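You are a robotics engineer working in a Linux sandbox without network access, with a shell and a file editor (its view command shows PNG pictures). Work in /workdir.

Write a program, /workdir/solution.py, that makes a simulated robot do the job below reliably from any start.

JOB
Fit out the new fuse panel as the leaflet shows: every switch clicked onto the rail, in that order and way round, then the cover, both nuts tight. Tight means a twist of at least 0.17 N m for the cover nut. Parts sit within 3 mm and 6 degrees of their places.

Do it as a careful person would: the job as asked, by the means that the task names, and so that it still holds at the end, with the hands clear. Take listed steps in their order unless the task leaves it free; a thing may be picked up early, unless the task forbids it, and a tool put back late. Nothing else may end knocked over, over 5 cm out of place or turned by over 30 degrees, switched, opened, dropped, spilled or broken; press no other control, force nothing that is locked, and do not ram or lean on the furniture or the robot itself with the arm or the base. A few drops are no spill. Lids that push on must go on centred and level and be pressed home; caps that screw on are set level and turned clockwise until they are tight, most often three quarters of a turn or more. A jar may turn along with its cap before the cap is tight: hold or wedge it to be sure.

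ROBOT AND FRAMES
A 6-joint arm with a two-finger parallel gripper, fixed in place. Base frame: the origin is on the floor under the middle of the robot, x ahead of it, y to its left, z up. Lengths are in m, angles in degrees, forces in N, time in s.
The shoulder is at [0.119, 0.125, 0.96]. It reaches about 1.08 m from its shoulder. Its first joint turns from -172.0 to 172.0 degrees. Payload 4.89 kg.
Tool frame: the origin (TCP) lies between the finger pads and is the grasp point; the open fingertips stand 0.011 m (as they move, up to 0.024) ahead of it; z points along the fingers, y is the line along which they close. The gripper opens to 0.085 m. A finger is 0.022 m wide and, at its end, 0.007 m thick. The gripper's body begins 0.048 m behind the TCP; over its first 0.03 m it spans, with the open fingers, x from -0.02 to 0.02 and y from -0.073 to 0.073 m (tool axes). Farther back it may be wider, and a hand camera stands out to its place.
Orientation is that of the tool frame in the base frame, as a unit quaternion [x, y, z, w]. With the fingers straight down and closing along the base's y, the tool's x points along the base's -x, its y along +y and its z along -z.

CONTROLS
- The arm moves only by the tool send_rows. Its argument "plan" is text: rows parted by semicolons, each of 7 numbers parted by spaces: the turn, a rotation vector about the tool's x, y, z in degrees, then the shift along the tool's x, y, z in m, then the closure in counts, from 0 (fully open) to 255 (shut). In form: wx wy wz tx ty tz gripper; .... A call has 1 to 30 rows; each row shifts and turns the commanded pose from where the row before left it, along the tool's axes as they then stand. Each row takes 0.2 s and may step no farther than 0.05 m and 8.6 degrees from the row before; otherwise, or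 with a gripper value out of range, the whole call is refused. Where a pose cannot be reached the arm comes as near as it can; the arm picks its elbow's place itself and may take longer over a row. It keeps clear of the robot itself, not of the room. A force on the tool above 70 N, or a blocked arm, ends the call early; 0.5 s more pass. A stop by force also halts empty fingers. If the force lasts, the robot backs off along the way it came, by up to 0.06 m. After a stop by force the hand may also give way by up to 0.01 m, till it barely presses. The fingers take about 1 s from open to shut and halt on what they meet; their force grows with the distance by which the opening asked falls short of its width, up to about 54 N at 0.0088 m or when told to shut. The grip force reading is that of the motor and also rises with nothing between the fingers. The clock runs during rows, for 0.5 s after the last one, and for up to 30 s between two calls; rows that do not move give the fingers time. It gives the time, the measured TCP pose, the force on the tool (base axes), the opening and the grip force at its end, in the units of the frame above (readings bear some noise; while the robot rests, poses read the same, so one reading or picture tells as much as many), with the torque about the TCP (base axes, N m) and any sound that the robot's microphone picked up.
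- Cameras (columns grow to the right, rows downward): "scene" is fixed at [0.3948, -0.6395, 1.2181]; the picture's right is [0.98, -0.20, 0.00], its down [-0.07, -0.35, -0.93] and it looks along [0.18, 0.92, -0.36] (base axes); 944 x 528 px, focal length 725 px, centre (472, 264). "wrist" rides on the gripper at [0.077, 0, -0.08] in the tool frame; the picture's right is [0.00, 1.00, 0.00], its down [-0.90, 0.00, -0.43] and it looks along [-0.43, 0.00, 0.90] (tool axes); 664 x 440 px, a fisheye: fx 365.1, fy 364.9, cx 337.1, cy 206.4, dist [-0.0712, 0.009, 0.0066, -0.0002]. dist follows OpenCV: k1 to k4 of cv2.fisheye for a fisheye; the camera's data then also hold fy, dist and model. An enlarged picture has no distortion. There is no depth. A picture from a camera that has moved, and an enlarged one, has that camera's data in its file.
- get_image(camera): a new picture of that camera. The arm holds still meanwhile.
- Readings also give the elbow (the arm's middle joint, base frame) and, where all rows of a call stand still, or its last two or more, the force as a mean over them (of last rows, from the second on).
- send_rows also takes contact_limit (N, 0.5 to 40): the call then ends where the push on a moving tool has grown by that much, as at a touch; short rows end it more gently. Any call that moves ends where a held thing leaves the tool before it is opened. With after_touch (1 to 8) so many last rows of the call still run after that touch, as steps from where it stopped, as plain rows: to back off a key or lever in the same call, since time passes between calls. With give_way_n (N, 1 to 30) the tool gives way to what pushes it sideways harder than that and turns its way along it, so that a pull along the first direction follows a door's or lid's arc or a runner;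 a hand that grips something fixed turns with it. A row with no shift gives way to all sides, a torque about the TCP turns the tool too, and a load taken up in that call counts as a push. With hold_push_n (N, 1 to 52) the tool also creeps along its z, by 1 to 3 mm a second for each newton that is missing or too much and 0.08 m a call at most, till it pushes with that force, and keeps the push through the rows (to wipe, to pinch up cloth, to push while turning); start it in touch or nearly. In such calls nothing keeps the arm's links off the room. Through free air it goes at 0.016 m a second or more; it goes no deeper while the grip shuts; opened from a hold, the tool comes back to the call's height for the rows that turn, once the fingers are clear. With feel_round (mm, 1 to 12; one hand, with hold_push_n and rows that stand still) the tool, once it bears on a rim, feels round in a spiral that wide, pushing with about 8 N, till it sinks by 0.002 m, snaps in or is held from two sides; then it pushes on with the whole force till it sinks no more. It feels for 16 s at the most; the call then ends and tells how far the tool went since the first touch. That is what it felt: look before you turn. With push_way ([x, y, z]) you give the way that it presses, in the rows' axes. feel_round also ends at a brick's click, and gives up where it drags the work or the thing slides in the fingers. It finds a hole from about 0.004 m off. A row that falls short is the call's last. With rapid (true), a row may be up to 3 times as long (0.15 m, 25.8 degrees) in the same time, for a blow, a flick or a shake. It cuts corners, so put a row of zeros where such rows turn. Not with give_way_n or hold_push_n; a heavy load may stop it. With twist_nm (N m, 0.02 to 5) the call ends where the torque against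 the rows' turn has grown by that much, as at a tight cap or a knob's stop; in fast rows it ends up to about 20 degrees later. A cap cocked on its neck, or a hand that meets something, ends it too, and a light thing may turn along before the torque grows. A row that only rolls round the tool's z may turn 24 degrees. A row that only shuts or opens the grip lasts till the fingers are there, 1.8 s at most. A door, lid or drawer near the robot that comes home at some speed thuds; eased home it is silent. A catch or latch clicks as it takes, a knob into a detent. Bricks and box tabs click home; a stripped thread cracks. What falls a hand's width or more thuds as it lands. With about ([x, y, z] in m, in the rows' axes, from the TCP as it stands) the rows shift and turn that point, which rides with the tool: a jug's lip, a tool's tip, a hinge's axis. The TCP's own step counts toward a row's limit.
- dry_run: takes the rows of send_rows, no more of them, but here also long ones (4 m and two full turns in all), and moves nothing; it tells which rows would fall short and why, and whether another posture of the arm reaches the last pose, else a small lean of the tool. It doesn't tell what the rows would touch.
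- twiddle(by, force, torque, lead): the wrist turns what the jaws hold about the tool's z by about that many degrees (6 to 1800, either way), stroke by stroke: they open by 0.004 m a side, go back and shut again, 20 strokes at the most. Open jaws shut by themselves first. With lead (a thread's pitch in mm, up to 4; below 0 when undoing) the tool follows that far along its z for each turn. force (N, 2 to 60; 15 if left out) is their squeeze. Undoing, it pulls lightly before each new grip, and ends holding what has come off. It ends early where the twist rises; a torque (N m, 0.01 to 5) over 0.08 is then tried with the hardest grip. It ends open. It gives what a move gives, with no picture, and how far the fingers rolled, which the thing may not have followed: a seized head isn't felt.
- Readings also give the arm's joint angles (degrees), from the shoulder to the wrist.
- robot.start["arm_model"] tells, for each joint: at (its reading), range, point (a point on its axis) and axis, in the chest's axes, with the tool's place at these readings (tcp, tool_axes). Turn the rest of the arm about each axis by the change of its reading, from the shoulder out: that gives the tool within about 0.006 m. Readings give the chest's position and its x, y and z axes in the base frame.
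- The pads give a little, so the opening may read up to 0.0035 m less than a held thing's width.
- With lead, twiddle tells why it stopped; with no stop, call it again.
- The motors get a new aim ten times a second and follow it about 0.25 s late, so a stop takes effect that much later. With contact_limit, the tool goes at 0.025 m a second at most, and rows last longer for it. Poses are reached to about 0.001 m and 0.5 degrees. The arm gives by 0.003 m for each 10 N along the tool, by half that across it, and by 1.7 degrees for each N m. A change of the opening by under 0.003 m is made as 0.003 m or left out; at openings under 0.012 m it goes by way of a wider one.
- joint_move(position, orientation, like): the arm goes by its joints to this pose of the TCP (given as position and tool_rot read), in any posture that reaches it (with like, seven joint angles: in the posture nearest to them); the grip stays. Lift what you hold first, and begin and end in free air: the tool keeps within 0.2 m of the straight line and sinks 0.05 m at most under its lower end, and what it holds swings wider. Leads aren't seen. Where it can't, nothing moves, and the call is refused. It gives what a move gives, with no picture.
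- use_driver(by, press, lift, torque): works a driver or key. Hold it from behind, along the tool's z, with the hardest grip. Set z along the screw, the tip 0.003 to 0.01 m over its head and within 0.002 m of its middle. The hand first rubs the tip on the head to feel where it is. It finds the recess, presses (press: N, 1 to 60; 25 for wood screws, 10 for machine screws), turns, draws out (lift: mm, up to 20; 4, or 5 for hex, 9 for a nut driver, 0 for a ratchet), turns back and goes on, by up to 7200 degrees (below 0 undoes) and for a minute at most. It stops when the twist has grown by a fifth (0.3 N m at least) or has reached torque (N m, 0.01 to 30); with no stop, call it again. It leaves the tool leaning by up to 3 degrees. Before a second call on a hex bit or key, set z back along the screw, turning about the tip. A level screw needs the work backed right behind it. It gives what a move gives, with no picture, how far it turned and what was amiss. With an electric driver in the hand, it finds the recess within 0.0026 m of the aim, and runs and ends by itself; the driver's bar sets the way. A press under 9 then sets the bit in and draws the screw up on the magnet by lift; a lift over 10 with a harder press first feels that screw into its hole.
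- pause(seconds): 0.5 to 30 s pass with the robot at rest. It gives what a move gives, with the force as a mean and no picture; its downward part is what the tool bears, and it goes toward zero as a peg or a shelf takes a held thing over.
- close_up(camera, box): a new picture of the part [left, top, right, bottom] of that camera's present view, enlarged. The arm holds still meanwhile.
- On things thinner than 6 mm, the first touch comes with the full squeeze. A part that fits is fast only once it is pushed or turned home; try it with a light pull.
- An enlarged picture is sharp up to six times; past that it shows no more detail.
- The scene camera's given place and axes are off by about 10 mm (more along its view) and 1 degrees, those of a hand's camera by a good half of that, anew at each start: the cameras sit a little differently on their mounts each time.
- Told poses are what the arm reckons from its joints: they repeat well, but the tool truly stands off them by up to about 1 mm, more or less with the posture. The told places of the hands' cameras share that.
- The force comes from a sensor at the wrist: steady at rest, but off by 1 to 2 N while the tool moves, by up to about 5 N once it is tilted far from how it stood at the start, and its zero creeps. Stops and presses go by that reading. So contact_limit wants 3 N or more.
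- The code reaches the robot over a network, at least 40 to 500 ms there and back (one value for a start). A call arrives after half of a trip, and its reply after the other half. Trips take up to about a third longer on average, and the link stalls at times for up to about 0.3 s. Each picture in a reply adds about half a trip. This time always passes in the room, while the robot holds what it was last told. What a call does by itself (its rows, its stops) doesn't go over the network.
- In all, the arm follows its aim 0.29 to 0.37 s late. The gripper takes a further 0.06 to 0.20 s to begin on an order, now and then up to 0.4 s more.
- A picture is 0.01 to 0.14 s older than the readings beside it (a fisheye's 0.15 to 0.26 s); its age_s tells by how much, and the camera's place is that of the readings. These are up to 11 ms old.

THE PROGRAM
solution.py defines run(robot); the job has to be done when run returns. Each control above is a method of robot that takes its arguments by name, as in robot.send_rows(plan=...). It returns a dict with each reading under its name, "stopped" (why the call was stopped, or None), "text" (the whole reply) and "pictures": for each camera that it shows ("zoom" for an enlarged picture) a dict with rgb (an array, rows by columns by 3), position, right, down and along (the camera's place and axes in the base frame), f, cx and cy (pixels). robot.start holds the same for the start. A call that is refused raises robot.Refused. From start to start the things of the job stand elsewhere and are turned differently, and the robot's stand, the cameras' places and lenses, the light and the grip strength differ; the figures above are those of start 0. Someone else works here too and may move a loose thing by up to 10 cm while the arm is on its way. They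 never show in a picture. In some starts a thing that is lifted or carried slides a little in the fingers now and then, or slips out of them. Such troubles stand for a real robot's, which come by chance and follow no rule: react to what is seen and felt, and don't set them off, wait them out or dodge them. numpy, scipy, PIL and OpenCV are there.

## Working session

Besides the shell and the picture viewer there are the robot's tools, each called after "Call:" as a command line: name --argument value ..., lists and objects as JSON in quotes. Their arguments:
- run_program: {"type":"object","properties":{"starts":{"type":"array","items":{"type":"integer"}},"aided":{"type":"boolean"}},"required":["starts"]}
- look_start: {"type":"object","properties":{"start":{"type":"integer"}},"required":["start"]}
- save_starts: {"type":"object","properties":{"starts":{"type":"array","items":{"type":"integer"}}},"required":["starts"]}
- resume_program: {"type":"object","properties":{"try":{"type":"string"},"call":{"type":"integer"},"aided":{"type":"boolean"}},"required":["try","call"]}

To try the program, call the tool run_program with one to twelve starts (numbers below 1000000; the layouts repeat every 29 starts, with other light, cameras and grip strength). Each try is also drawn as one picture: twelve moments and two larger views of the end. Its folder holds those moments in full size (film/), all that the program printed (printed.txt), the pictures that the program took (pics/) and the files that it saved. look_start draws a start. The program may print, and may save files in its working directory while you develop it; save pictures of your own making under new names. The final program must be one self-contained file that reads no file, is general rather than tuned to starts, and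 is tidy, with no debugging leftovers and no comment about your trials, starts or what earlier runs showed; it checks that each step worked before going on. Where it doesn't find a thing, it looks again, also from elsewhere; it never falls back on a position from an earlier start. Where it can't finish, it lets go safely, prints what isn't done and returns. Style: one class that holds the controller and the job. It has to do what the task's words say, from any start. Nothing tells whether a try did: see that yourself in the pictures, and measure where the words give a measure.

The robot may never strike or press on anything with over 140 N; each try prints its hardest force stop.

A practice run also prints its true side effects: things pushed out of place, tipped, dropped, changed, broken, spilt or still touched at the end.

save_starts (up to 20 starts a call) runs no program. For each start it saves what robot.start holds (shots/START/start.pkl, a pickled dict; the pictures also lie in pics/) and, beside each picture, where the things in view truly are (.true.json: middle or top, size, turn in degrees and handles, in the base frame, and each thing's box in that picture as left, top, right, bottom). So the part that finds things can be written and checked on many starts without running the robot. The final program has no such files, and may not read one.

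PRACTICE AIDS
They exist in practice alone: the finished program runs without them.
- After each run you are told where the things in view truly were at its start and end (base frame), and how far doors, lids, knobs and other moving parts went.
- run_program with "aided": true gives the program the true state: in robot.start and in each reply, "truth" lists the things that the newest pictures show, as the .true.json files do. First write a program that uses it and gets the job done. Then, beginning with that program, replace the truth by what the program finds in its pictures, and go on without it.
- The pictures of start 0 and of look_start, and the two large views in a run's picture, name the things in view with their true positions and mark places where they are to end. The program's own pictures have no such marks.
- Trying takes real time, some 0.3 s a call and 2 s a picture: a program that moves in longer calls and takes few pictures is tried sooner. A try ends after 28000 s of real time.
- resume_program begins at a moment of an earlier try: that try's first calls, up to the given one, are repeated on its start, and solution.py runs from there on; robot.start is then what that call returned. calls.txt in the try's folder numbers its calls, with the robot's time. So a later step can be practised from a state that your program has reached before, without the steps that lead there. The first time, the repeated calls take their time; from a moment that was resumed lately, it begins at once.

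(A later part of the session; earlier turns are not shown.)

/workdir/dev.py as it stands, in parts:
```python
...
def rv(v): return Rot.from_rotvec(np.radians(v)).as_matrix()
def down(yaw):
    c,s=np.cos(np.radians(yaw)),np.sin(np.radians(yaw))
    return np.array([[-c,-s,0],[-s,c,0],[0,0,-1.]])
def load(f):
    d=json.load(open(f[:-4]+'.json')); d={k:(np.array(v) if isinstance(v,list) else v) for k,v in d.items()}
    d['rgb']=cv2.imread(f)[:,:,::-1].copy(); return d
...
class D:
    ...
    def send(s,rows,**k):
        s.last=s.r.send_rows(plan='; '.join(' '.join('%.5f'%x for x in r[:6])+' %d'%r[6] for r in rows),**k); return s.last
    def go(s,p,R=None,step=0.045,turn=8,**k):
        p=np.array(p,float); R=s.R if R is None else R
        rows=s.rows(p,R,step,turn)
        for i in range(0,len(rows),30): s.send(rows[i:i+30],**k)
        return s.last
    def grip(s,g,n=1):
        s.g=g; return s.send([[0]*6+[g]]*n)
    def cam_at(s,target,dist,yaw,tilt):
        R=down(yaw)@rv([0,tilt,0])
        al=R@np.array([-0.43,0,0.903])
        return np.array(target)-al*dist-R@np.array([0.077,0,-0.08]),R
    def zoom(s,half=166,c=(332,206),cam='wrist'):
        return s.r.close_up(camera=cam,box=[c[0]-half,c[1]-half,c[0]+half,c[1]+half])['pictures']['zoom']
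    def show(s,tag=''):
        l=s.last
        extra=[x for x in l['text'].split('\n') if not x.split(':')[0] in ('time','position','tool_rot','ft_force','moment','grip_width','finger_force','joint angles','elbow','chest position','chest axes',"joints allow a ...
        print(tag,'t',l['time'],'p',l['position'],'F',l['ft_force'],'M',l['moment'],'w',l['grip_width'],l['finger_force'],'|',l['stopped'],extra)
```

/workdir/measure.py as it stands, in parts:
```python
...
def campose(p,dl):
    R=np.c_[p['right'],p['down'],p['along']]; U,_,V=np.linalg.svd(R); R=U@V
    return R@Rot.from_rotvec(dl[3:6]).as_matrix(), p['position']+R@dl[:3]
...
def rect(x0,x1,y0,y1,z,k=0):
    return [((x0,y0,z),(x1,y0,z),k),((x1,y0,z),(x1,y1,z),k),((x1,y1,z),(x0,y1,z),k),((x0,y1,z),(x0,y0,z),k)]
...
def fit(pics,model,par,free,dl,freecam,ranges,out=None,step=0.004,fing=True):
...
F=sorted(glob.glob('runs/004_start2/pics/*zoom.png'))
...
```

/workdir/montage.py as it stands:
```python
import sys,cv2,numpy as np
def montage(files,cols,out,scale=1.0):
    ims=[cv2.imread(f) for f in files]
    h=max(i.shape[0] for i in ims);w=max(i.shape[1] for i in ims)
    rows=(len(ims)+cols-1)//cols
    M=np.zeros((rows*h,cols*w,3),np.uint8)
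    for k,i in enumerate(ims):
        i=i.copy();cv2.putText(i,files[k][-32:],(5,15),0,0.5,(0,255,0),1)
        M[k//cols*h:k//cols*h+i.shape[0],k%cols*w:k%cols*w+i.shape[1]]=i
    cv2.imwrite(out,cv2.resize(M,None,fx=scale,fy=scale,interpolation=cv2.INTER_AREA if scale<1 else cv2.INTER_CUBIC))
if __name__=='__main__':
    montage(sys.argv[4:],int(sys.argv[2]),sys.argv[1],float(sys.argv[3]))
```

```bash
cd /workdir; cat > m2.py <<'E'
from measure import *
import measure
pics=[load(f) for f in F[:9]]
par=dict(x=650.5,y=226,z=740,yaw=-45.5,rx=0,ry=0,ox=154,oy=69.5,ix=151,iy=66.5,h=66,bx=174,by=80,bh=12,pitch=18.1,x0=0,fl=16,rw=17.5,rh=23.5,s0=110,s1=117,sw=21,sh=45)
dl=np.array([0.00196038,-0.00293033,-0.00194224,0.00515298,-0.00226851,0.01040793,0])
free=[k for k in par if k not in('z',)]
for off in (0,0.5):
  measure.OFF=off
  p,d=fit(pics,boxmodel,par,free,dl,[0,1,2,3,4,5],[5,3,2,2],'tmp/b')
  p,d=fit(pics,boxmodel,p,free,d,[0,1,2,3,4,5,6],[2,2],'tmp/b')
pickle.dump((p,d),open('tmp/cal.pkl','wb'))
E
time python3 m2.py
```

```text
med res 0.27840777971600744 6651 {'x': 650.05, 'y': 225.65, 'yaw': -45.56, 'rx': -0.07, 'ry': 0.06, 'ox': 155.77, 'oy': 70.3, 'ix': 152.87, 'iy': 67.38, 'h': 66.96, 'bx': 175.31, 'by': 79.91, 'bh': 14.08, 'pitch': 18.29, 'x0': 0.0, 'fl': 17.36, 'rw': 17.09, 'rh': 23.39, 's0': 110.17, 's1': 117.27, 'sw': 21.91, 'sh': 45.92} [ 2.53 -3.91 -4.56  1.77 -2.66 10.97  0.  ]
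med res 0.2665810139403566 6698 {'x': 650.14, 'y': 225.74, 'yaw': -45.55, 'rx': -0.05, 'ry': 0.04, 'ox': 155.16, 'oy': 70.02, 'ix': 152.26, 'iy': 67.11, 'h': 66.52, 'bx': 174.49, 'by': 79.48, 'bh': 14.08, 'pitch': 18.19, 'x0': -0.0, 'fl': 17.36, 'rw': 16.98, 'rh': 23.4, 's0': 109.64, 's1': 116.72, 'sw': 21.77, 'sh': 45.67} [ 2.5  -4.01 -4.29  1.4  -2.61 10.66  4.76]
med res 0.2727948784839299 6658 {'x': 650.06, 'y': 225.62, 'yaw': -45.58, 'rx': -0.07, 'ry': 0.04, 'ox': 155.93, 'oy': 70.37, 'ix': 153.03, 'iy': 67.45, 'h': 66.93, 'bx': 175.46, 'by': 79.96, 'bh': 14.12, 'pitch': 18.3, 'x0': -0.04, 'fl': 17.41, 'rw': 17.09, 'rh': 23.46, 's0': 110.28, 's1': 117.38, 'sw': 21.9, 'sh': 45.91} [ 2.47 -3.99 -4.78  2.54 -3.49 11.25  0.  ]
med res 0.265029097035934 6696 {'x': 650.12, 'y': 225.68, 'yaw': -45.57, 'rx': -0.06, 'ry': 0.03, 'ox': 155.56, 'oy': 70.2, 'ix': 152.66, 'iy': 67.29, 'h': 66.67, 'bx': 174.97, 'by': 79.7, 'bh': 14.12, 'pitch': 18.24, 'x0': -0.04, 'fl': 17.42, 'rw': 17.03, 'rh': 23.47, 's0': 109.97, 's1': 117.05, 'sw': 21.83, 'sh': 45.75} [ 2.45 -4.04 -4.61  2.35 -3.46 11.06  2.84]
real	0m8.621s
user	0m13.032s
sys	0m0.281s
```

```bash
cd /workdir; cat > m3.py <<'E'
from measure import *
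import measure
pics=[load(f) for f in F[:9]]
p,d=pickle.load(open('tmp/cal.pkl','rb'))
d[6]=0
# per-view pose with shared dims (alternation)
dims=['oy','ix','iy','bx','by','bh','pitch','x0','fl','rw','rh','s0','s1','sw','sh']
p['ox']=155.15;p['rx']=p['ry']=0
for it in range(4):
    adj=[]
    for pic in pics:
        q,dd=fit([pic],boxmodel,p,[],d,[0,1,2,3,4,5],[2,1.5]) if it==3 else (lambda: None)() or (None,None)
        if q is None:
            import io,contextlib
            with contextlib.redirect_stdout(io.StringIO()): q,dd=fit([pic],boxmodel,p,[],d,[0,1,2,3,4,5],[2,1.5])
        R,t=campose(pic,dd);a=dict(pic,position=t,right=R[:,0],down=R[:,1],along=R[:,2]);adj.append(a)
    p,_=fit(adj,boxmodel,p,dims+['h'],np.zeros(7),[],[1.5,1.5],'tmp/b')
print([x['age_s'] for x in pics])
E
time python3 m3.py
```

```text
med res 0.10595899495561804 6698 {'oy': 70.13, 'ix': 152.4, 'iy': 67.23, 'bx': 175.08, 'by': 79.83, 'bh': 13.01, 'pitch': 18.23, 'x0': -0.04, 'fl': 17.39, 'rw': 17.06, 'rh': 23.36, 's0': 109.97, 's1': 116.97, 'sw': 22.05, 'sh': 45.7, 'h': 66.9} [0. 0. 0. 0. 0. 0. 0.]
med res 0.0974674014069025 6733 {'oy': 70.09, 'ix': 152.33, 'iy': 67.2, 'bx': 175.07, 'by': 79.87, 'bh': 12.52, 'pitch': 18.22, 'x0': -0.04, 'fl': 17.53, 'rw': 17.07, 'rh': 23.37, 's0': 109.92, 's1': 116.91, 'sw': 22.05, 'sh': 45.81, 'h': 66.98} [0. 0. 0. 0. 0. 0. 0.]
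med res 0.09100939862368645 6734 {'oy': 70.07, 'ix': 152.3, 'iy': 67.18, 'bx': 175.03, 'by': 79.87, 'bh': 12.34, 'pitch': 18.22, 'x0': -0.03, 'fl': 17.62, 'rw': 17.07, 'rh': 23.39, 's0': 109.88, 's1': 116.87, 'sw': 22.05, 'sh': 45.9, 'h': 67.01} [0. 0. 0. 0. 0. 0. 0.]
med res 0.08716074764474682 795 {} [ 2.61 -3.85 -4.61  3.41 -4.55 10.98  0.  ]
med res 0.14953586354567122 742 {} [ 1.16 -4.07 -3.45  2.85  0.54 10.65  0.  ]
med res 0.10278758799674036 751 {} [ 2.76 -3.47 -3.4   4.08 -4.6   7.63  0.  ]
med res 0.12198699256662113 791 {} [ 0.82 -5.46 -3.86 -2.91  1.44 11.35  0.  ]
med res 0.07462186260483358 771 {} [ 1.5  -3.33 -3.57  4.67 -0.65 12.41  0.  ]
med res 0.05376496385128256 746 {} [ 1.95 -4.03 -3.59  1.64 -2.49 11.83  0.  ]
med res 0.0839368192406296 749 {} [ 3.17 -3.22 -3.69  4.58 -5.27 11.06  0.  ]
med res 0.09987287256234871 637 {} [ 2.19 -4.84 -3.85 -0.08 -1.69 10.44  0.  ]
med res 0.07229517480647883 752 {} [ 0.71 -4.28 -3.75  0.99  0.58 12.59  0.  ]
med res 0.08922872612012495 6734 {'oy': 70.06, 'ix': 152.29, 'iy': 67.17, 'bx': 175.0, 'by': 79.86, 'bh': 12.31, 'pitch': 18.22, 'x0': -0.03, 'fl': 17.68, 'rw': 17.07, 'rh': 23.41, 's0': 109.85, 's1': 116.85, 'sw': 22.04, 'sh': 45.95, 'h': 67.03} [0. 0. 0. 0. 0. 0. 0.]
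[0.217, 0.209, 0.229, 0.231, 0.218, 0.206, 0.216, 0.228, 0.238]
real	0m7.726s
user	0m8.943s
sys	0m0.202s
```

View /workdir/tmp/b4.png

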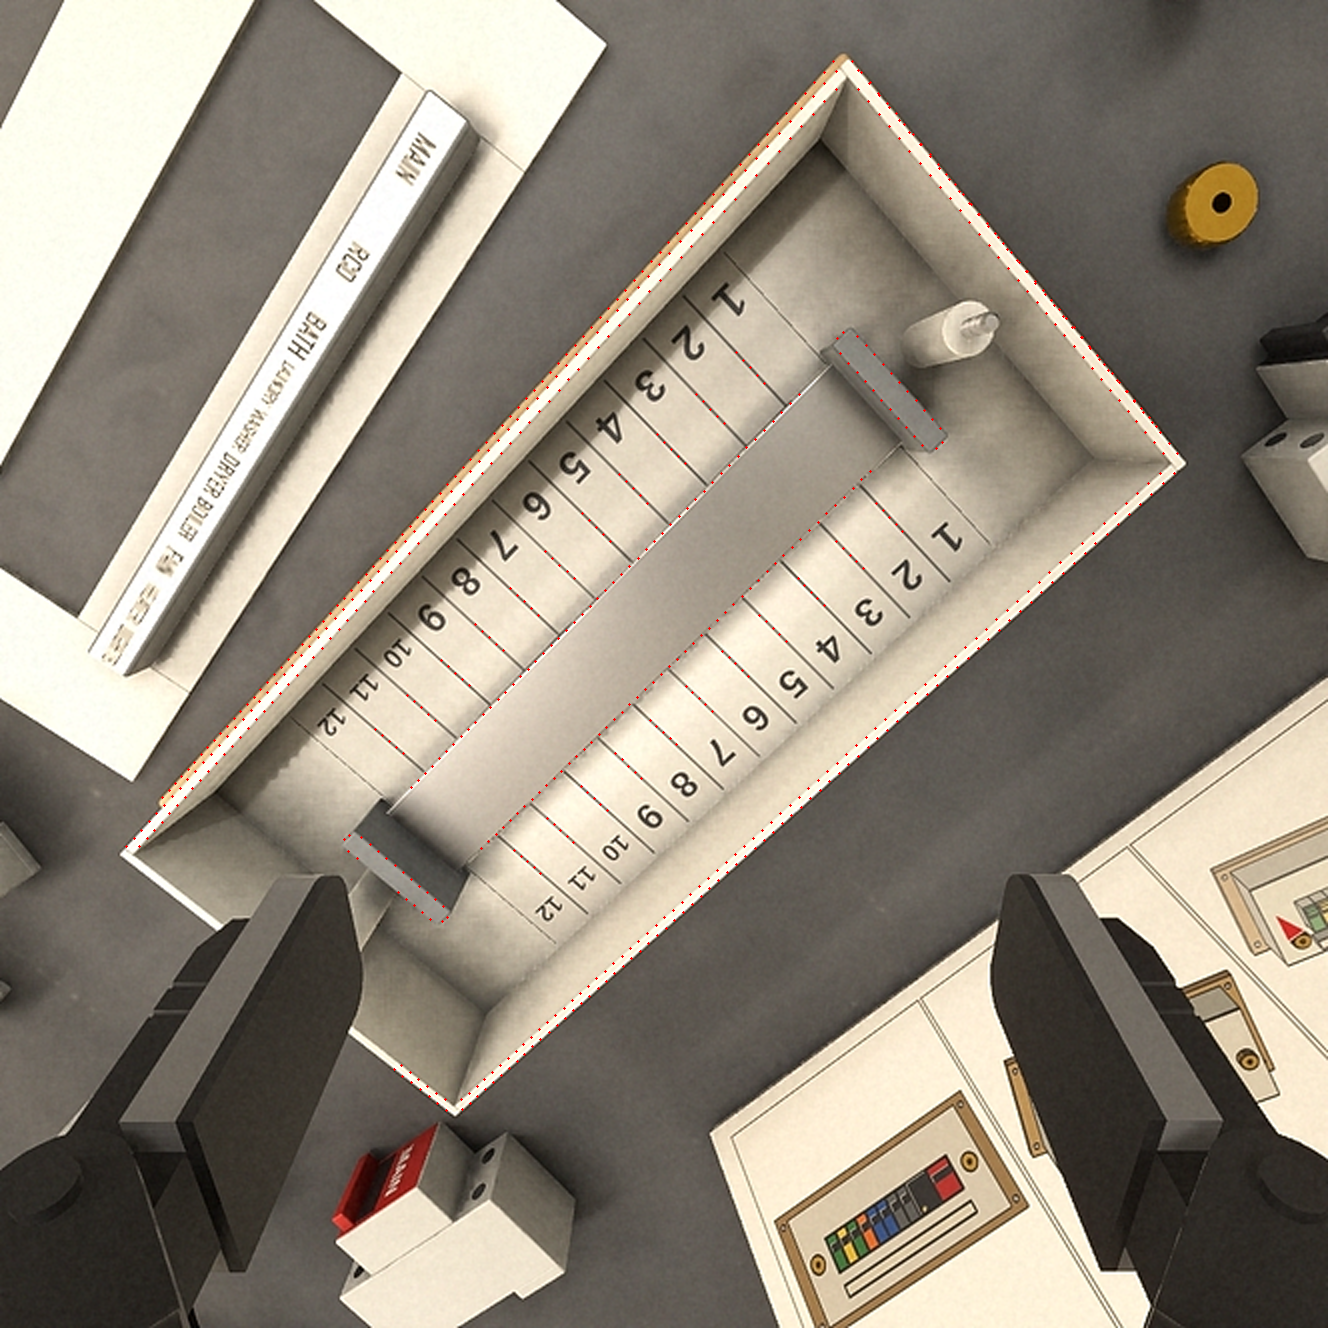

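```bash
cd /workdir; cat > m4.py <<'E'
from measure import *
p,d=pickle.load(open('tmp/cal.pkl','rb')); d=np.array([2.0,-4.0,-3.7,2.2,-1.9,11,0])/1000
def cub(lo,hi):
    s=rect(lo[0],hi[0],lo[1],hi[1],lo[2])+rect(lo[0],hi[0],lo[1],hi[1],hi[2])
    return s+[((x,y,lo[2]),(x,y,hi[2]),0) for x in(lo[0],hi[0]) for y in(lo[1],hi[1])]
def sw(q):
    w=q['w'];prof=[(-q['L'],0),(-q['g'],0),(-q['g'],q['gd']),(q['g'],q['gd']),(q['g'],0),(q['L'],0),(q['L'],q['hs']),(q['n'],q['hs']),(q['n'],q['hn']),(-q['n'],q['hn']),(-q['n'],q['hs']),(-q['L'],q['hs'])]
    s=[]
    for i,(a,b) in enumerate(zip(prof,prof[1:]+prof[:1])):
        s+=[((x,*a),(x,*b),0) for x in(-w,w)]
        if i not in(7,10,2,3): s+=[((-w,*a),(w,*a),0)]
    lev=((-q['lw'],q['l0'],q['hn']),(q['lw'],q['l1'],q['lh']))
    s+=cub(*lev)[4:]
    b=[((-w,-q['L'],q['gd']),(w,q['L'],q['hs'])),((-w,-q['n'],q['gd']),(w,q['n'],q['hn'])),((-w,-q['L'],0),(w,-q['g'],q['hs'])),((-w,q['g'],0),(w,q['L'],q['hs'])),lev]
    return s,b
base=dict(w=18,L=41.5,g=18,gd=5.5,hs=48,n=22.5,hn=70,lw=16,l0=-18,l1=-12,lh=77)
pics=[load(f) for f in F[17:20]]
for sgn in (1,):
    par=dict(base,x=570-38.5*np.cos(np.radians(-140)),y=476-38.5*np.sin(np.radians(-140)),z=758,yaw=-140,R0=rv([0,90,0]))
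    par,_=fit(pics,sw,par,['x','y','yaw'],d,[],[14,8,4],'tmp/s',0.002)
    par,_=fit(pics,sw,par,['x','y','yaw','z']+list(base),d,[],[8,8,6,4,3,3],'tmp/s',0.002)
    par,_=fit(pics[:1],sw,par,['x','y','yaw']+['L','g','gd','hs','n','hn','l0','l1','lh'],d,[],[3,3],None,0.002)
pics=[load(f) for f in F[13:17]]
base.update(w=9,lw=7)
par=dict(base,x=351,y=285,z=740,yaw=-70)
par,_=fit(pics,sw,par,['x','y','yaw'],d,[],[14,8,4],'tmp/t',0.002)
par,_=fit(pics,sw,par,['x','y','yaw','z']+list(base),d,[],[8,8,6,4,3,3],'tmp/t',0.002)
def cov(q):
    s=rect(-q['ox'],q['ox'],-q['oy'],q['oy'],q['t'])+rect(-q['wx'],q['wx'],q['w0'],q['w1'],q['t'])+rect(-q['bx'],q['bx'],q['b0'],q['b1'],q['bh'])+rect(-q['bx'],q['bx'],q['b0'],q['b1'],q['t'])
    for sx in(-1,1):
        c=[(sx*q['hx']+q['hr']*np.cos(a),q['hr']*np.sin(a),q['t']) for a in np.arange(13)*np.pi/6]
        s+=[(a,b,0) for a,b in zip(c,c[1:])]
    return s,[((-q['bx'],q['b0'],0),(q['bx'],q['b1'],q['bh']))]
pics=[load(f) for f in F[20:24]]
base=dict(ox=155,oy=70,wx=110,w0=-23.5,w1=23.5,bx=109,b0=38,b1=52,bh=19,hx=135,hr=3.5)
par=dict(base,x=547,y=71,z=740,yaw=-37,t=3)
par,_=fit(pics,cov,par,['x','y','yaw'],d,[],[8,4],'tmp/c')
par,_=fit(pics,cov,par,['x','y','yaw','z']+list(base),d,[],[6,4,3,2,2],'tmp/c')
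E
time python3 m4.py; python3 montage.py tmp/m1.png 2 0.7 tmp/s0.png tmp/t2.png tmp/c0.png tmp/c3.png
```

```text
med res 1.3389611075068033 718 {'x': 600.79, 'y': 500.81, 'yaw': -140.58} [ 2.  -4.  -3.7  2.2 -1.9 11.   0. ]
med res 0.5577087948199995 734 {'x': 600.29, 'y': 500.48, 'yaw': -140.6, 'z': 758.57, 'w': 17.23, 'L': 41.61, 'g': 18.27, 'gd': 5.12, 'hs': 47.19, 'n': 22.45, 'hn': 69.4, 'lw': 8.0, 'l0': -19.19, 'l1': -14.13, 'lh': 72.27} [ 2.  -4.  -3.7  2.2 -1.9 11.   0. ]
med res 0.0824396189246155 206 {'x': 600.27, 'y': 500.64, 'yaw': -140.76, 'L': 41.75, 'g': 18.37, 'gd': 5.18, 'hs': 47.29, 'n': 22.65, 'hn': 69.41, 'l0': -19.34, 'l1': -14.07, 'lh': 72.0} [ 2.  -4.  -3.7  2.2 -1.9 11.   0. ]
med res 1.7929253638061347 867 {'x': 350.73, 'y': 284.6, 'yaw': -70.55} [ 2.  -4.  -3.7  2.2 -1.9 11.   0. ]
med res 0.49987515944995764 832 {'x': 350.54, 'y': 284.45, 'yaw': -70.94, 'z': 741.14, 'w': 8.8, 'L': 41.41, 'g': 17.84, 'gd': 5.1, 'hs': 45.83, 'n': 21.85, 'hn': 69.67, 'lw': 7.64, 'l0': -17.72, 'l1': -11.75, 'lh': 75.41} [ 2.  -4.  -3.7  2.2 -1.9 11.   0. ]
med res 0.834256482770138 2283 {'x': 546.78, 'y': 71.07, 'yaw': -37.99} [ 2.  -4.  -3.7  2.2 -1.9 11.   0. ]
med res 0.49227809349206536 2280 {'x': 546.72, 'y': 70.96, 'yaw': -38.0, 'z': 739.61, 'ox': 155.75, 'oy': 70.28, 'wx': 110.51, 'w0': -23.47, 'w1': 23.32, 'bx': 109.03, 'b0': 39.0, 'b1': 53.06, 'bh': 20.51, 'hx': 135.66, 'hr': 3.39} [ 2.  -4.  -3.7  2.2 -1.9 11.   0. ]
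real	0m6.047s
user	0m9.357s
sys	0m0.149s
```

View /workdir/tmp/m1.png

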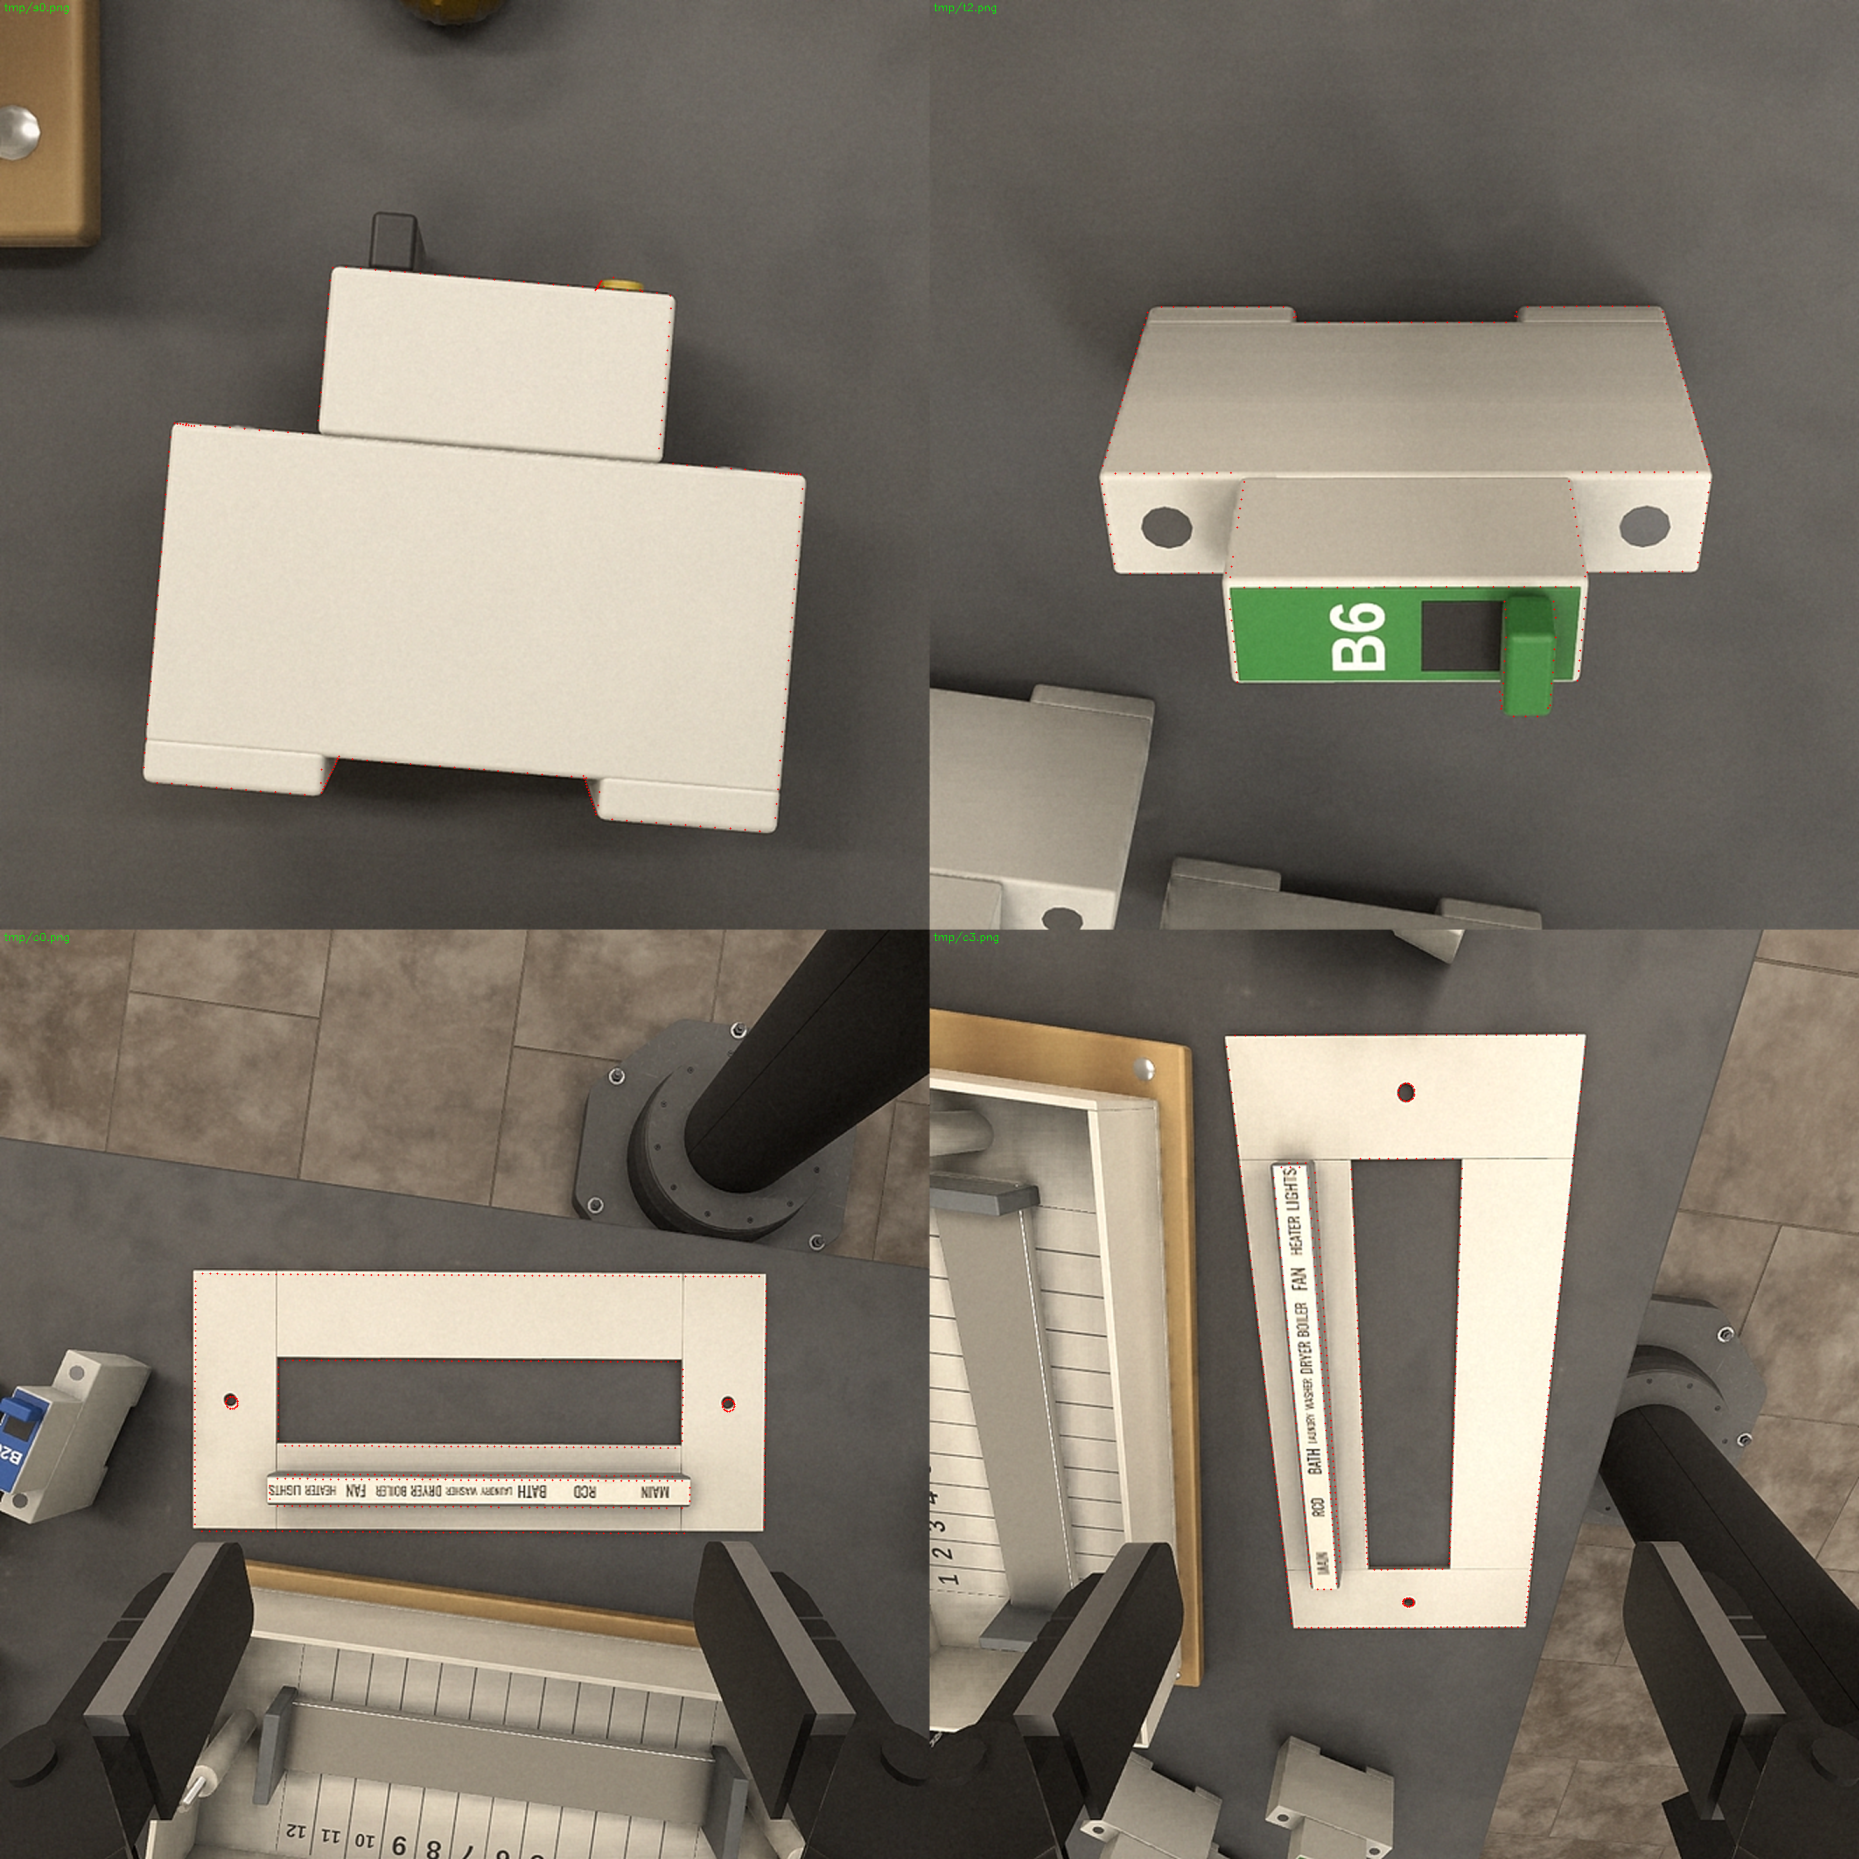

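```bash
cd /workdir; cat > solution.py <<'E'
import sys; sys.path.insert(0,'/workdir')
from dev import *
def fine(d,p,R):
    for i in range(3):
        d.go(p,R)
        e=(d.p-p)*1000; a=np.degrees(Rot.from_matrix(d.R@R.T).as_rotvec()); print('   err',e.round(2),a.round(2))
        if np.linalg.norm(e)<0.2 and np.linalg.norm(a)<0.12: break
def run(robot):
    d=D(robot); t0=time.time()
    B=np.array([0.6501,0.2257,0.740]); RB=rv([0,0,-45.56])
    for yaw in (-45,135):
        p,R=d.cam_at(B+[0,0,.03],0.3,yaw,10)
        d.go(p,R); d.show(); z=d.zoom(200); print(z['position'],z['along'])
        for i in range(2):
            d.last=robot.pause(seconds=0.5); d.show(); z=d.zoom(200); print(z['position'],z['along'])
    d.go([0.25,0.25,0.95],down(60))
    for g in (0,30,60,90,120,150,180,210,230,255):
        d.grip(g); d.show(g)
    for g in (0,100,170):
        d.grip(g)
        d.go([0.22,0.33,0.775]); d.show()
        d.go([0.22,0.33,0.74],step=0.002,contact_limit=3); d.show('touch %d'%g)
        d.grip(g,3); d.show('still')
    d.go([0.22,0.33,0.9]); d.grip(60)
    S=np.array([0.3506,0.2845,0.74]); RS=rv([0,0,-70.7]); R=down(-70.7+180)
    p=S+RS@[0.004,0,0.047+0.002+0.021]
    fine(d,p+[0,0,0.05],R); d.zoom(140,(332,240))
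    fine(d,p,R); d.zoom(140,(332,240)); d.show()
    d.grip(255); d.show('gripped'); d.zoom(140,(332,240))
    d.go(p+[0,0,0.13]); d.show('lifted'); d.zoom(140,(332,240))
    R=down(-45.56+180)
    p=B+RB@[0.0182*2.5+0.004,0,0.0184+0.070]
    d.go(p+[0,0,0.1],R)
    fine(d,p+[0,0,0.03],R); d.zoom(200); d.show()
    fine(d,p+[0,0,0.008],R); d.zoom(200); d.show()
    for i in range(24):
        d.send([[0,0,0,0,0,0.001,255]]); d.show(i)
        if d.last['ft_force'][2]>55 or 'click' in d.last['text']: break
    d.zoom(200)
    d.grip(255,3); d.show('still')
    d.go(d.p+[0,0,0.004]); d.show('pull')
    d.go(d.p+RB@[0.003,0,0]); d.show('side')
    d.go(d.p+RB@[0.003,0,0]); d.show('side')
    d.grip(60); d.show('open'); d.go(d.p+[0,0,0.08]); d.zoom(200)
E
```

```text
(no output)
```

Call:
run_program --starts '[2]'

```text
start 2: the program ran to its end; ended at 106 s after 90 calls; force stops 0; side effects: none; picture: runs/005_start2/film.png
truly, at the start (base frame, m): fuse panel cover middle [0.547, 0.071, 0.749], turned -37.0 degrees; main switch middle [0.908, 0.14, 0.758], turned -142.0 degrees; earth trip switch middle [0.57, 0.476, 0.758], turned -140.0 degrees; grey breaker middle [0.411, 0.391, 0.779], turned -82.0 degrees; grey breaker middle [1.007, 0.025, 0.779], turned -19.0 degrees; blue breaker middle [0.718, -0.038, 0.779], turned -61.0 degrees; blue breaker middle [0.464, 0.568, 0.779], turned -64.0 degrees; orange breaker middle [0.783, -0.07, 0.779], turned -43.0 degrees; green breaker middle [0.351, 0.285, 0.779], turned -70.0 degrees; yellow breaker middle [0.314, 0.426, 0.779], turned -84.0 degrees; green breaker middle [0.88, 0.027, 0.779], turned -68.0 degrees; cover nut middle [0.513, 0.413, 0.747], turned -2.0 degrees; cover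 nut middle [0.919, -0.084, 0.747], turned -97.0 degrees
truly, at the end (base frame, m): fuse panel cover middle [0.547, 0.071, 0.749], turned -37.0 degrees; main switch middle [0.908, 0.14, 0.758], turned -142.0 degrees; earth trip switch middle [0.57, 0.476, 0.758], turned -140.0 degrees; grey breaker middle [0.411, 0.391, 0.779], turned -82.0 degrees; grey breaker middle [1.007, 0.025, 0.779], turned -19.0 degrees; blue breaker middle [0.718, -0.038, 0.779], turned -61.0 degrees; blue breaker middle [0.464, 0.568, 0.779], turned -64.0 degrees; orange breaker middle [0.783, -0.07, 0.779], turned -43.0 degrees; green breaker middle [0.633, 0.251, 0.772], turned 39.0 degrees; yellow breaker middle [0.314, 0.426, 0.779], turned -84.0 degrees; green breaker middle [0.88, 0.027, 0.779], turned -68.0 degrees; cover nut middle [0.513, 0.413, 0.747], turned -2.0 degrees; cover nut middle [0.919, -0.084, 0.747], turned -97.0 degrees; fuse panel leaflet middle [0.804, 0.476, 0.873], turned -48.0 degrees
0.4] M [0.04, -0.02, 0.0] w 0.0 35.8 | None []
5 t 80.1 p [0.6845, 0.19, 0.831] F [-0.2, -0.4, 0.7] M [0.05, -0.02, 0.01] w 0.0 35.0 | None []
6 t 81.1 p [0.6844, 0.19, 0.8299] F [-0.2, -0.3, 0.5] M [0.04, -0.04, 0.03] w 0.0 35.1 | None []
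7 t 82.1 p [0.6846, 0.1901, 0.8288] F [-0.4, -0.2, 0.4] M [0.0, -0.06, 0.01] w 0.0 35.3 | None []
8 t 83.1 p [0.6845, 0.1902, 0.8279] F [-0.3, -0.5, 0.1] M [0.05, -0.05, 0.01] w 0.0 35.3 | None []
9 t 84.1 p [0.6847, 0.19, 0.8268] F [-0.1, -0.6, 0.1] M [0.09, -0.02, 0.03] w 0.0 35.7 | None []
10 t 85.1 p [0.6846, 0.1901, 0.8259] F [-0.1, -0.6, 0.3] M [0.06, -0.01, 0.02] w 0.0 35.6 | None []
11 t 86.0 p [0.6846, 0.19, 0.8247] F [-0.3, -0.4, 0.5] M [0.02, -0.03, 0.02] w 0.0 35.1 | None []
12 t 87.0 p [0.6845, 0.1902, 0.8235] F [-0.3, -0.7, 0.5] M [0.08, -0.03, 0.03] w 0.0 35.2 | None []
13 t 88.0 p [0.6847, 0.1901, 0.8226] F [-0.4, -0.3, 0.5] M [0.03, -0.07, 0.02] w 0.0 35.8 | None []
14 t 89.0 p [0.6845, 0.1902, 0.8215] F [-0.3, -0.5, 0.4] M [0.06, -0.03, 0.02] w 0.0 35.3 | None []
15 t 90.0 p [0.6843, 0.1902, 0.8205] F [0.1, -0.9, 0.3] M [0.11, 0.02, 0.02] w 0.0 35.7 | None []
16 t 91.0 p [0.6843, 0.1902, 0.8195] F [-0.2, -0.6, 0.3] M [0.06, -0.04, 0.01] w 0.0 35.6 | None []
17 t 92.0 p [0.6845, 0.1901, 0.8182] F [-0.4, -0.3, -0.1] M [0.04, -0.04, 0.02] w 0.0 34.8 | None []
18 t 93.0 p [0.6845, 0.1902, 0.8174] F [-0.7, -0.4, 0.2] M [0.05, -0.1, 0.02] w 0.0 35.4 | None []
19 t 94.0 p [0.6846, 0.1899, 0.8165] F [-0.5, -0.1, 0.0] M [-0.02, -0.08, 0.03] w 0.0 35.4 | None []
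20 t 95.0 p [0.6844, 0.19, 0.8154] F [-0.5, -0.2, 0.1] M [0.0, -0.07, 0.02] w 0.0 35.6 | None []
21 t 96.2 p [0.6846, 0.1901, 0.8142] F [-0.3, -0.4, 0.5] M [0.05, -0.04, 0.03] w 0.0 35.2 | None []
22 t 97.2 p [0.6845, 0.1902, 0.8132] F [-0.5, -0.8, 0.2] M [0.1, -0.06, 0.02] w 0.0 35.7 | None []
23 t 98.2 p [0.6844, 0.1902, 0.813] F [-0.6, -0.5, 0.0] M [0.06, -0.08, 0.02] w 0.0 35.6 | None []
still t 99.7 p [0.6845, 0.1902, 0.8121] F [-0.1, -0.4, -0.2] M [0.04, -0.01, 0.01] w 0.0 35.5 | None ['mean force: [-0.08, -0.54, 0.0]']
pull t 100.7 p [0.6843, 0.1902, 0.8162] F [-0.2, -1.1, -0.4] M [0.13, -0.04, 0.02] w 0.0 35.6 | None []
side t 101.7 p [0.6864, 0.188, 0.8166] F [0.0, -0.2, -0.2] M [0.02, 0.0, 0.0] w 0.0 35.3 | None []
side t 102.7 p [0.6885, 0.1859, 0.8165] F [0.0, -0.1, -0.2] M [0.0, 0.01, 0.0] w 0.0 35.4 | None []
open t 104.5 p [0.6885, 0.1859, 0.8165] F [-0.1, 0.1, 0.3] M [-0.03, 0.0, 0.0] w 0.065 0.0 | None ['mean force: [-0.07, 0.02, 0.02]']
```

```bash
cd /workdir; head -75 runs/005_start2/printed.txt | cut -c1-260;  F=($(ls runs/005_start2/pics/*zoom.png)); python3 montage.py tmp/m1.png 4 0.6 ${F[@]:6:8}
```

```text
 t 2.0 p [0.6375, 0.2387, 0.9671] F [0.1, -0.2, 0.5] M [0.03, -0.01, 0.02] w 0.0851 0.0 | None []
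[0.5942 0.2825 1.0592] [ 0.1852 -0.1903 -0.9641]
 t 3.2 p [0.6375, 0.2385, 0.9671] F [-0.2, -0.6, 0.5] M [0.07, -0.05, 0.02] w 0.0851 0.1 | None ['mean force: [-0.16, -0.49, 0.52]']
[0.5941 0.2821 1.0594] [ 0.1868 -0.1891 -0.9641]
 t 4.5 p [0.6375, 0.2385, 0.9671] F [-0.2, -0.6, 0.6] M [0.06, -0.05, 0.01] w 0.0851 0.0 | None ['mean force: [-0.16, -0.53, 0.52]']
[0.5941 0.2821 1.0594] [ 0.1868 -0.1892 -0.9641]
 t 10.0 p [0.6624, 0.2126, 0.9671] F [0.5, 0.1, -0.1] M [-0.06, 0.07, -0.02] w 0.0851 0.0 | None []
[0.7062 0.1684 1.059 ] [-0.1872  0.1877 -0.9642]
 t 11.3 p [0.6624, 0.2127, 0.9669] F [0.4, 0.2, 0.2] M [-0.06, 0.08, -0.02] w 0.0851 0.0 | None ['mean force: [0.44, 0.01, 0.03]']
[0.7061 0.1685 1.0589] [-0.187   0.1879 -0.9642]
 t 12.5 p [0.6624, 0.2127, 0.9669] F [0.6, 0.0, 0.0] M [-0.03, 0.09, -0.02] w 0.0851 0.0 | None ['mean force: [0.49, 0.05, -0.01]']
[0.7061 0.1685 1.0589] [-0.187   0.1879 -0.9642]
0 t 16.5 p [0.2508, 0.2491, 0.9482] F [0.3, -0.1, 0.2] M [0.02, 0.06, 0.02] w 0.0851 0.1 | None ['mean force: [0.32, -0.32, 0.38]']
30 t 17.9 p [0.2508, 0.2491, 0.9482] F [0.3, -0.2, 0.6] M [0.02, 0.04, 0.03] w 0.0752 0.1 | None ['mean force: [0.35, -0.3, 0.37]']
60 t 19.2 p [0.2508, 0.2491, 0.9482] F [0.3, -0.6, 0.1] M [0.09, 0.05, 0.03] w 0.0654 0.1 | None ['mean force: [0.32, -0.32, 0.37]']
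90 t 20.6 p [0.2508, 0.2491, 0.9482] F [0.4, -0.3, 0.2] M [0.04, 0.06, 0.04] w 0.0551 0.0 | None ['mean force: [0.34, -0.32, 0.36]']
120 t 22.0 p [0.2508, 0.2491, 0.9482] F [0.1, -0.4, 0.3] M [0.05, 0.01, 0.03] w 0.0452 0.2 | None ['mean force: [0.32, -0.31, 0.36]']
150 t 23.4 p [0.2506, 0.2491, 0.9482] F [0.4, -0.2, 0.1] M [0.03, 0.06, 0.03] w 0.0353 0.1 | None ['mean force: [0.35, -0.32, 0.34]']
180 t 24.6 p [0.2505, 0.2491, 0.9482] F [0.4, -0.3, 0.3] M [0.05, 0.06, 0.03] w 0.0251 0.1 | None ['mean force: [0.34, -0.32, 0.32]']
210 t 26.0 p [0.2506, 0.2491, 0.9482] F [0.1, -0.3, 0.4] M [0.04, 0.02, 0.03] w 0.0152 0.0 | None ['mean force: [0.37, -0.31, 0.3]']
230 t 27.2 p [0.2506, 0.2491, 0.9482] F [0.5, -0.4, 0.3] M [0.05, 0.07, 0.03] w 0.0084 0.0 | None ['mean force: [0.31, -0.37, 0.33]']
255 t 28.4 p [0.2505, 0.2491, 0.9482] F [0.2, -0.3, 0.2] M [0.03, 0.03, 0.03] w 0.0 35.9 | None ['mean force: [0.31, -0.32, 0.3]']
 t 32.4 p [0.2203, 0.3301, 0.7758] F [0.0, 0.1, 0.2] M [-0.02, 0.0, 0.0] w 0.0851 0.0 | None []
touch 0 t 35.9 p [0.2203, 0.3313, 0.7512] F [0.6, -0.1, 0.9] M [-0.02, 0.07, 0.04] w 0.0851 0.0 | stopped in row 15: the force on the tool changed by as much as was asked; the commanded pose now lies on the row's line, as far along as the tool got ["stopped in
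still t 37.3 p [0.2202, 0.3313, 0.7513] F [0.7, 0.2, 0.9] M [-0.03, 0.08, 0.04] w 0.0851 0.2 | None ['mean force: [0.83, 0.0, 0.76]']
 t 41.3 p [0.2195, 0.3295, 0.765] F [0.4, -0.3, -0.3] M [0.03, 0.07, 0.01] w 0.0521 0.1 | stopped in row 1: the held thing left the tool; the commanded pose is now the measured one ['stopped in row 1: the held thing left the tool; the commanded pose is now the
touch 100 t 42.8 p [0.2195, 0.3295, 0.7608] F [-0.2, -0.2, 0.2] M [0.05, -0.04, 0.02] w 0.0521 0.1 | stopped in row 5: the force on the tool changed by as much as was asked; the commanded pose now lies on the row's line, as far along as the tool got ["stopped 
still t 44.2 p [0.2195, 0.3295, 0.7608] F [-0.4, -0.1, 0.3] M [0.0, -0.04, 0.03] w 0.0521 0.2 | None ['mean force: [-0.29, -0.16, 0.34]']
 t 47.0 p [0.2194, 0.3297, 0.7721] F [0.3, -0.2, -0.3] M [-0.01, 0.05, -0.01] w 0.0281 0.1 | None []
touch 170 t 49.0 p [0.22, 0.3303, 0.7637] F [0.1, -0.2, 0.7] M [0.05, 0.01, 0.01] w 0.0281 0.0 | stopped in row 7: the force on the tool changed by as much as was asked; the commanded pose now lies on the row's line, as far along as the tool got ["stopped in r
still t 50.4 p [0.22, 0.3303, 0.7638] F [-0.2, -0.5, 0.3] M [0.07, -0.02, 0.01] w 0.0281 0.0 | None ['mean force: [-0.03, -0.69, 0.35]']
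   err [ 0.28 -0.62 -1.2 ] [ 0.23  0.12 -0.02]
   err [0.08 0.78 0.2 ] [-0.32 -0.05 -0.02]
   err [ 0.28 -0.22  0.3 ] [ 0.25 -0.04 -0.02]
   err [-0.32 -0.32  0.1 ] [-0.32 -0.05 -0.02]
   err [-0.62  0.68 -0.1 ] [ 0.25 -0.04 -0.02]
   err [ 0.78 -0.22 -0.2 ] [-0.25  0.04 -0.02]
 t 61.1 p [0.3527, 0.2805, 0.8098] F [-0.3, 0.2, -0.3] M [-0.03, -0.02, 0.02] w 0.065 0.0 | None []
gripped t 63.5 p [0.3525, 0.2804, 0.8099] F [-0.3, -0.1, 0.0] M [-0.02, 0.05, 0.02] w 0.0452 42.8 | None ['mean force: [-0.23, 0.11, 0.1]']
lifted t 65.1 p [0.3516, 0.2806, 0.9401] F [0.0, -0.4, -1.4] M [0.06, 0.03, -0.01] w 0.0452 43.0 | None []
   err [-0.16  0.64  0.1 ] [ 0.    0.   -0.24]
   err [-0.36 -0.46  0.1 ] [-0.04 -0.11  0.28]
   err [-0.36 -0.36  0.2 ] [-0.04 -0.11  0.28]
 t 70.9 p [0.6844, 0.19, 0.8586] F [0.4, -0.3, 0.2] M [0.06, 0.08, 0.04] w 0.0 35.4 | None []
   err [0.54 0.84 0.  ] [-0.11  0.04 -0.24]
   err [ 0.44 -0.26 -0.6 ] [-0.04 -0.11 -0.24]
   err [-0.16 -0.36  0.6 ] [0.24 0.27 0.02]
 t 74.0 p [0.6846, 0.19, 0.837] F [-0.6, -0.2, 0.1] M [0.04, -0.08, 0.01] w 0.0 35.2 | None []
0 t 75.1 p [0.6845, 0.19, 0.8361] F [-0.1, -0.5, 0.4] M [0.09, 0.0, 0.0] w 0.0 35.5 | None []
1 t 76.1 p [0.6843, 0.1902, 0.8349] F [-0.2, -0.4, 0.2] M [0.05, -0.02, 0.02] w 0.0 35.6 | None []
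2 t 77.1 p [0.6846, 0.19, 0.8341] F [-0.2, -0.7, 0.3] M [0.1, -0.03, 0.01] w 0.0 35.6 | None []
3 t 78.1 p [0.6845, 0.1902, 0.833] F [0.1, -0.6, 0.3] M [0.09, -0.01, 0.02] w 0.0 35.9 | None []
4 t 79.1 p [0.6846, 0.19, 0.8319] F [0.0, -0.3, 0.4] M [0.04, -0.02, 0.0] w 0.0 35.8 | None []
5 t 80.1 p [0.6845, 0.19, 0.831] F [-0.2, -0.4, 0.7] M [0.05, -0.02, 0.01] w 0.0 35.0 | None []
6 t 81.1 p [0.6844, 0.19, 0.8299] F [-0.2, -0.3, 0.5] M [0.04, -0.04, 0.03] w 0.0 35.1 | None []
7 t 82.1 p [0.6846, 0.1901, 0.8288] F [-0.4, -0.2, 0.4] M [0.0, -0.06, 0.01] w 0.0 35.3 | None []
8 t 83.1 p [0.6845, 0.1902, 0.8279] F [-0.3, -0.5, 0.1] M [0.05, -0.05, 0.01] w 0.0 35.3 | None []
9 t 84.1 p [0.6847, 0.19, 0.8268] F [-0.1, -0.6, 0.1] M [0.09, -0.02, 0.03] w 0.0 35.7 | None []
10 t 85.1 p [0.6846, 0.1901, 0.8259] F [-0.1, -0.6, 0.3] M [0.06, -0.01, 0.02] w 0.0 35.6 | None []
11 t 86.0 p [0.6846, 0.19, 0.8247] F [-0.3, -0.4, 0.5] M [0.02, -0.03, 0.02] w 0.0 35.1 | None []
12 t 87.0 p [0.6845, 0.1902, 0.8235] F [-0.3, -0.7, 0.5] M [0.08, -0.03, 0.03] w 0.0 35.2 | None []
13 t 88.0 p [0.6847, 0.1901, 0.8226] F [-0.4, -0.3, 0.5] M [0.03, -0.07, 0.02] w 0.0 35.8 | None []
14 t 89.0 p [0.6845, 0.1902, 0.8215] F [-0.3, -0.5, 0.4] M [0.06, -0.03, 0.02] w 0.0 35.3 | None []
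15 t 90.0 p [0.6843, 0.1902, 0.8205] F [0.1, -0.9, 0.3] M [0.11, 0.02, 0.02] w 0.0 35.7 | None []
16 t 91.0 p [0.6843, 0.1902, 0.8195] F [-0.2, -0.6, 0.3] M [0.06, -0.04, 0.01] w 0.0 35.6 | None []
17 t 92.0 p [0.6845, 0.1901, 0.8182] F [-0.4, -0.3, -0.1] M [0.04, -0.04, 0.02] w 0.0 34.8 | None []
18 t 93.0 p [0.6845, 0.1902, 0.8174] F [-0.7, -0.4, 0.2] M [0.05, -0.1, 0.02] w 0.0 35.4 | None []
19 t 94.0 p [0.6846, 0.1899, 0.8165] F [-0.5, -0.1, 0.0] M [-0.02, -0.08, 0.03] w 0.0 35.4 | None []
20 t 95.0 p [0.6844, 0.19, 0.8154] F [-0.5, -0.2, 0.1] M [0.0, -0.07, 0.02] w 0.0 35.6 | None []
21 t 96.2 p [0.6846, 0.1901, 0.8142] F [-0.3, -0.4, 0.5] M [0.05, -0.04, 0.03] w 0.0 35.2 | None []
22 t 97.2 p [0.6845, 0.1902, 0.8132] F [-0.5, -0.8, 0.2] M [0.1, -0.06, 0.02] w 0.0 35.7 | None []
23 t 98.2 p [0.6844, 0.1902, 0.813] F [-0.6, -0.5, 0.0] M [0.06, -0.08, 0.02] w 0.0 35.6 | None []
still t 99.7 p [0.6845, 0.1902, 0.8121] F [-0.1, -0.4, -0.2] M [0.04, -0.01, 0.01] w 0.0 35.5 | None ['mean force: [-0.08, -0.54, 0.0]']
pull t 100.7 p [0.6843, 0.1902, 0.8162] F [-0.2, -1.1, -0.4] M [0.13, -0.04, 0.02] w 0.0 35.6 | None []
side t 101.7 p [0.6864, 0.188, 0.8166] F [0.0, -0.2, -0.2] M [0.02, 0.0, 0.0] w 0.0 35.3 | None []
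```

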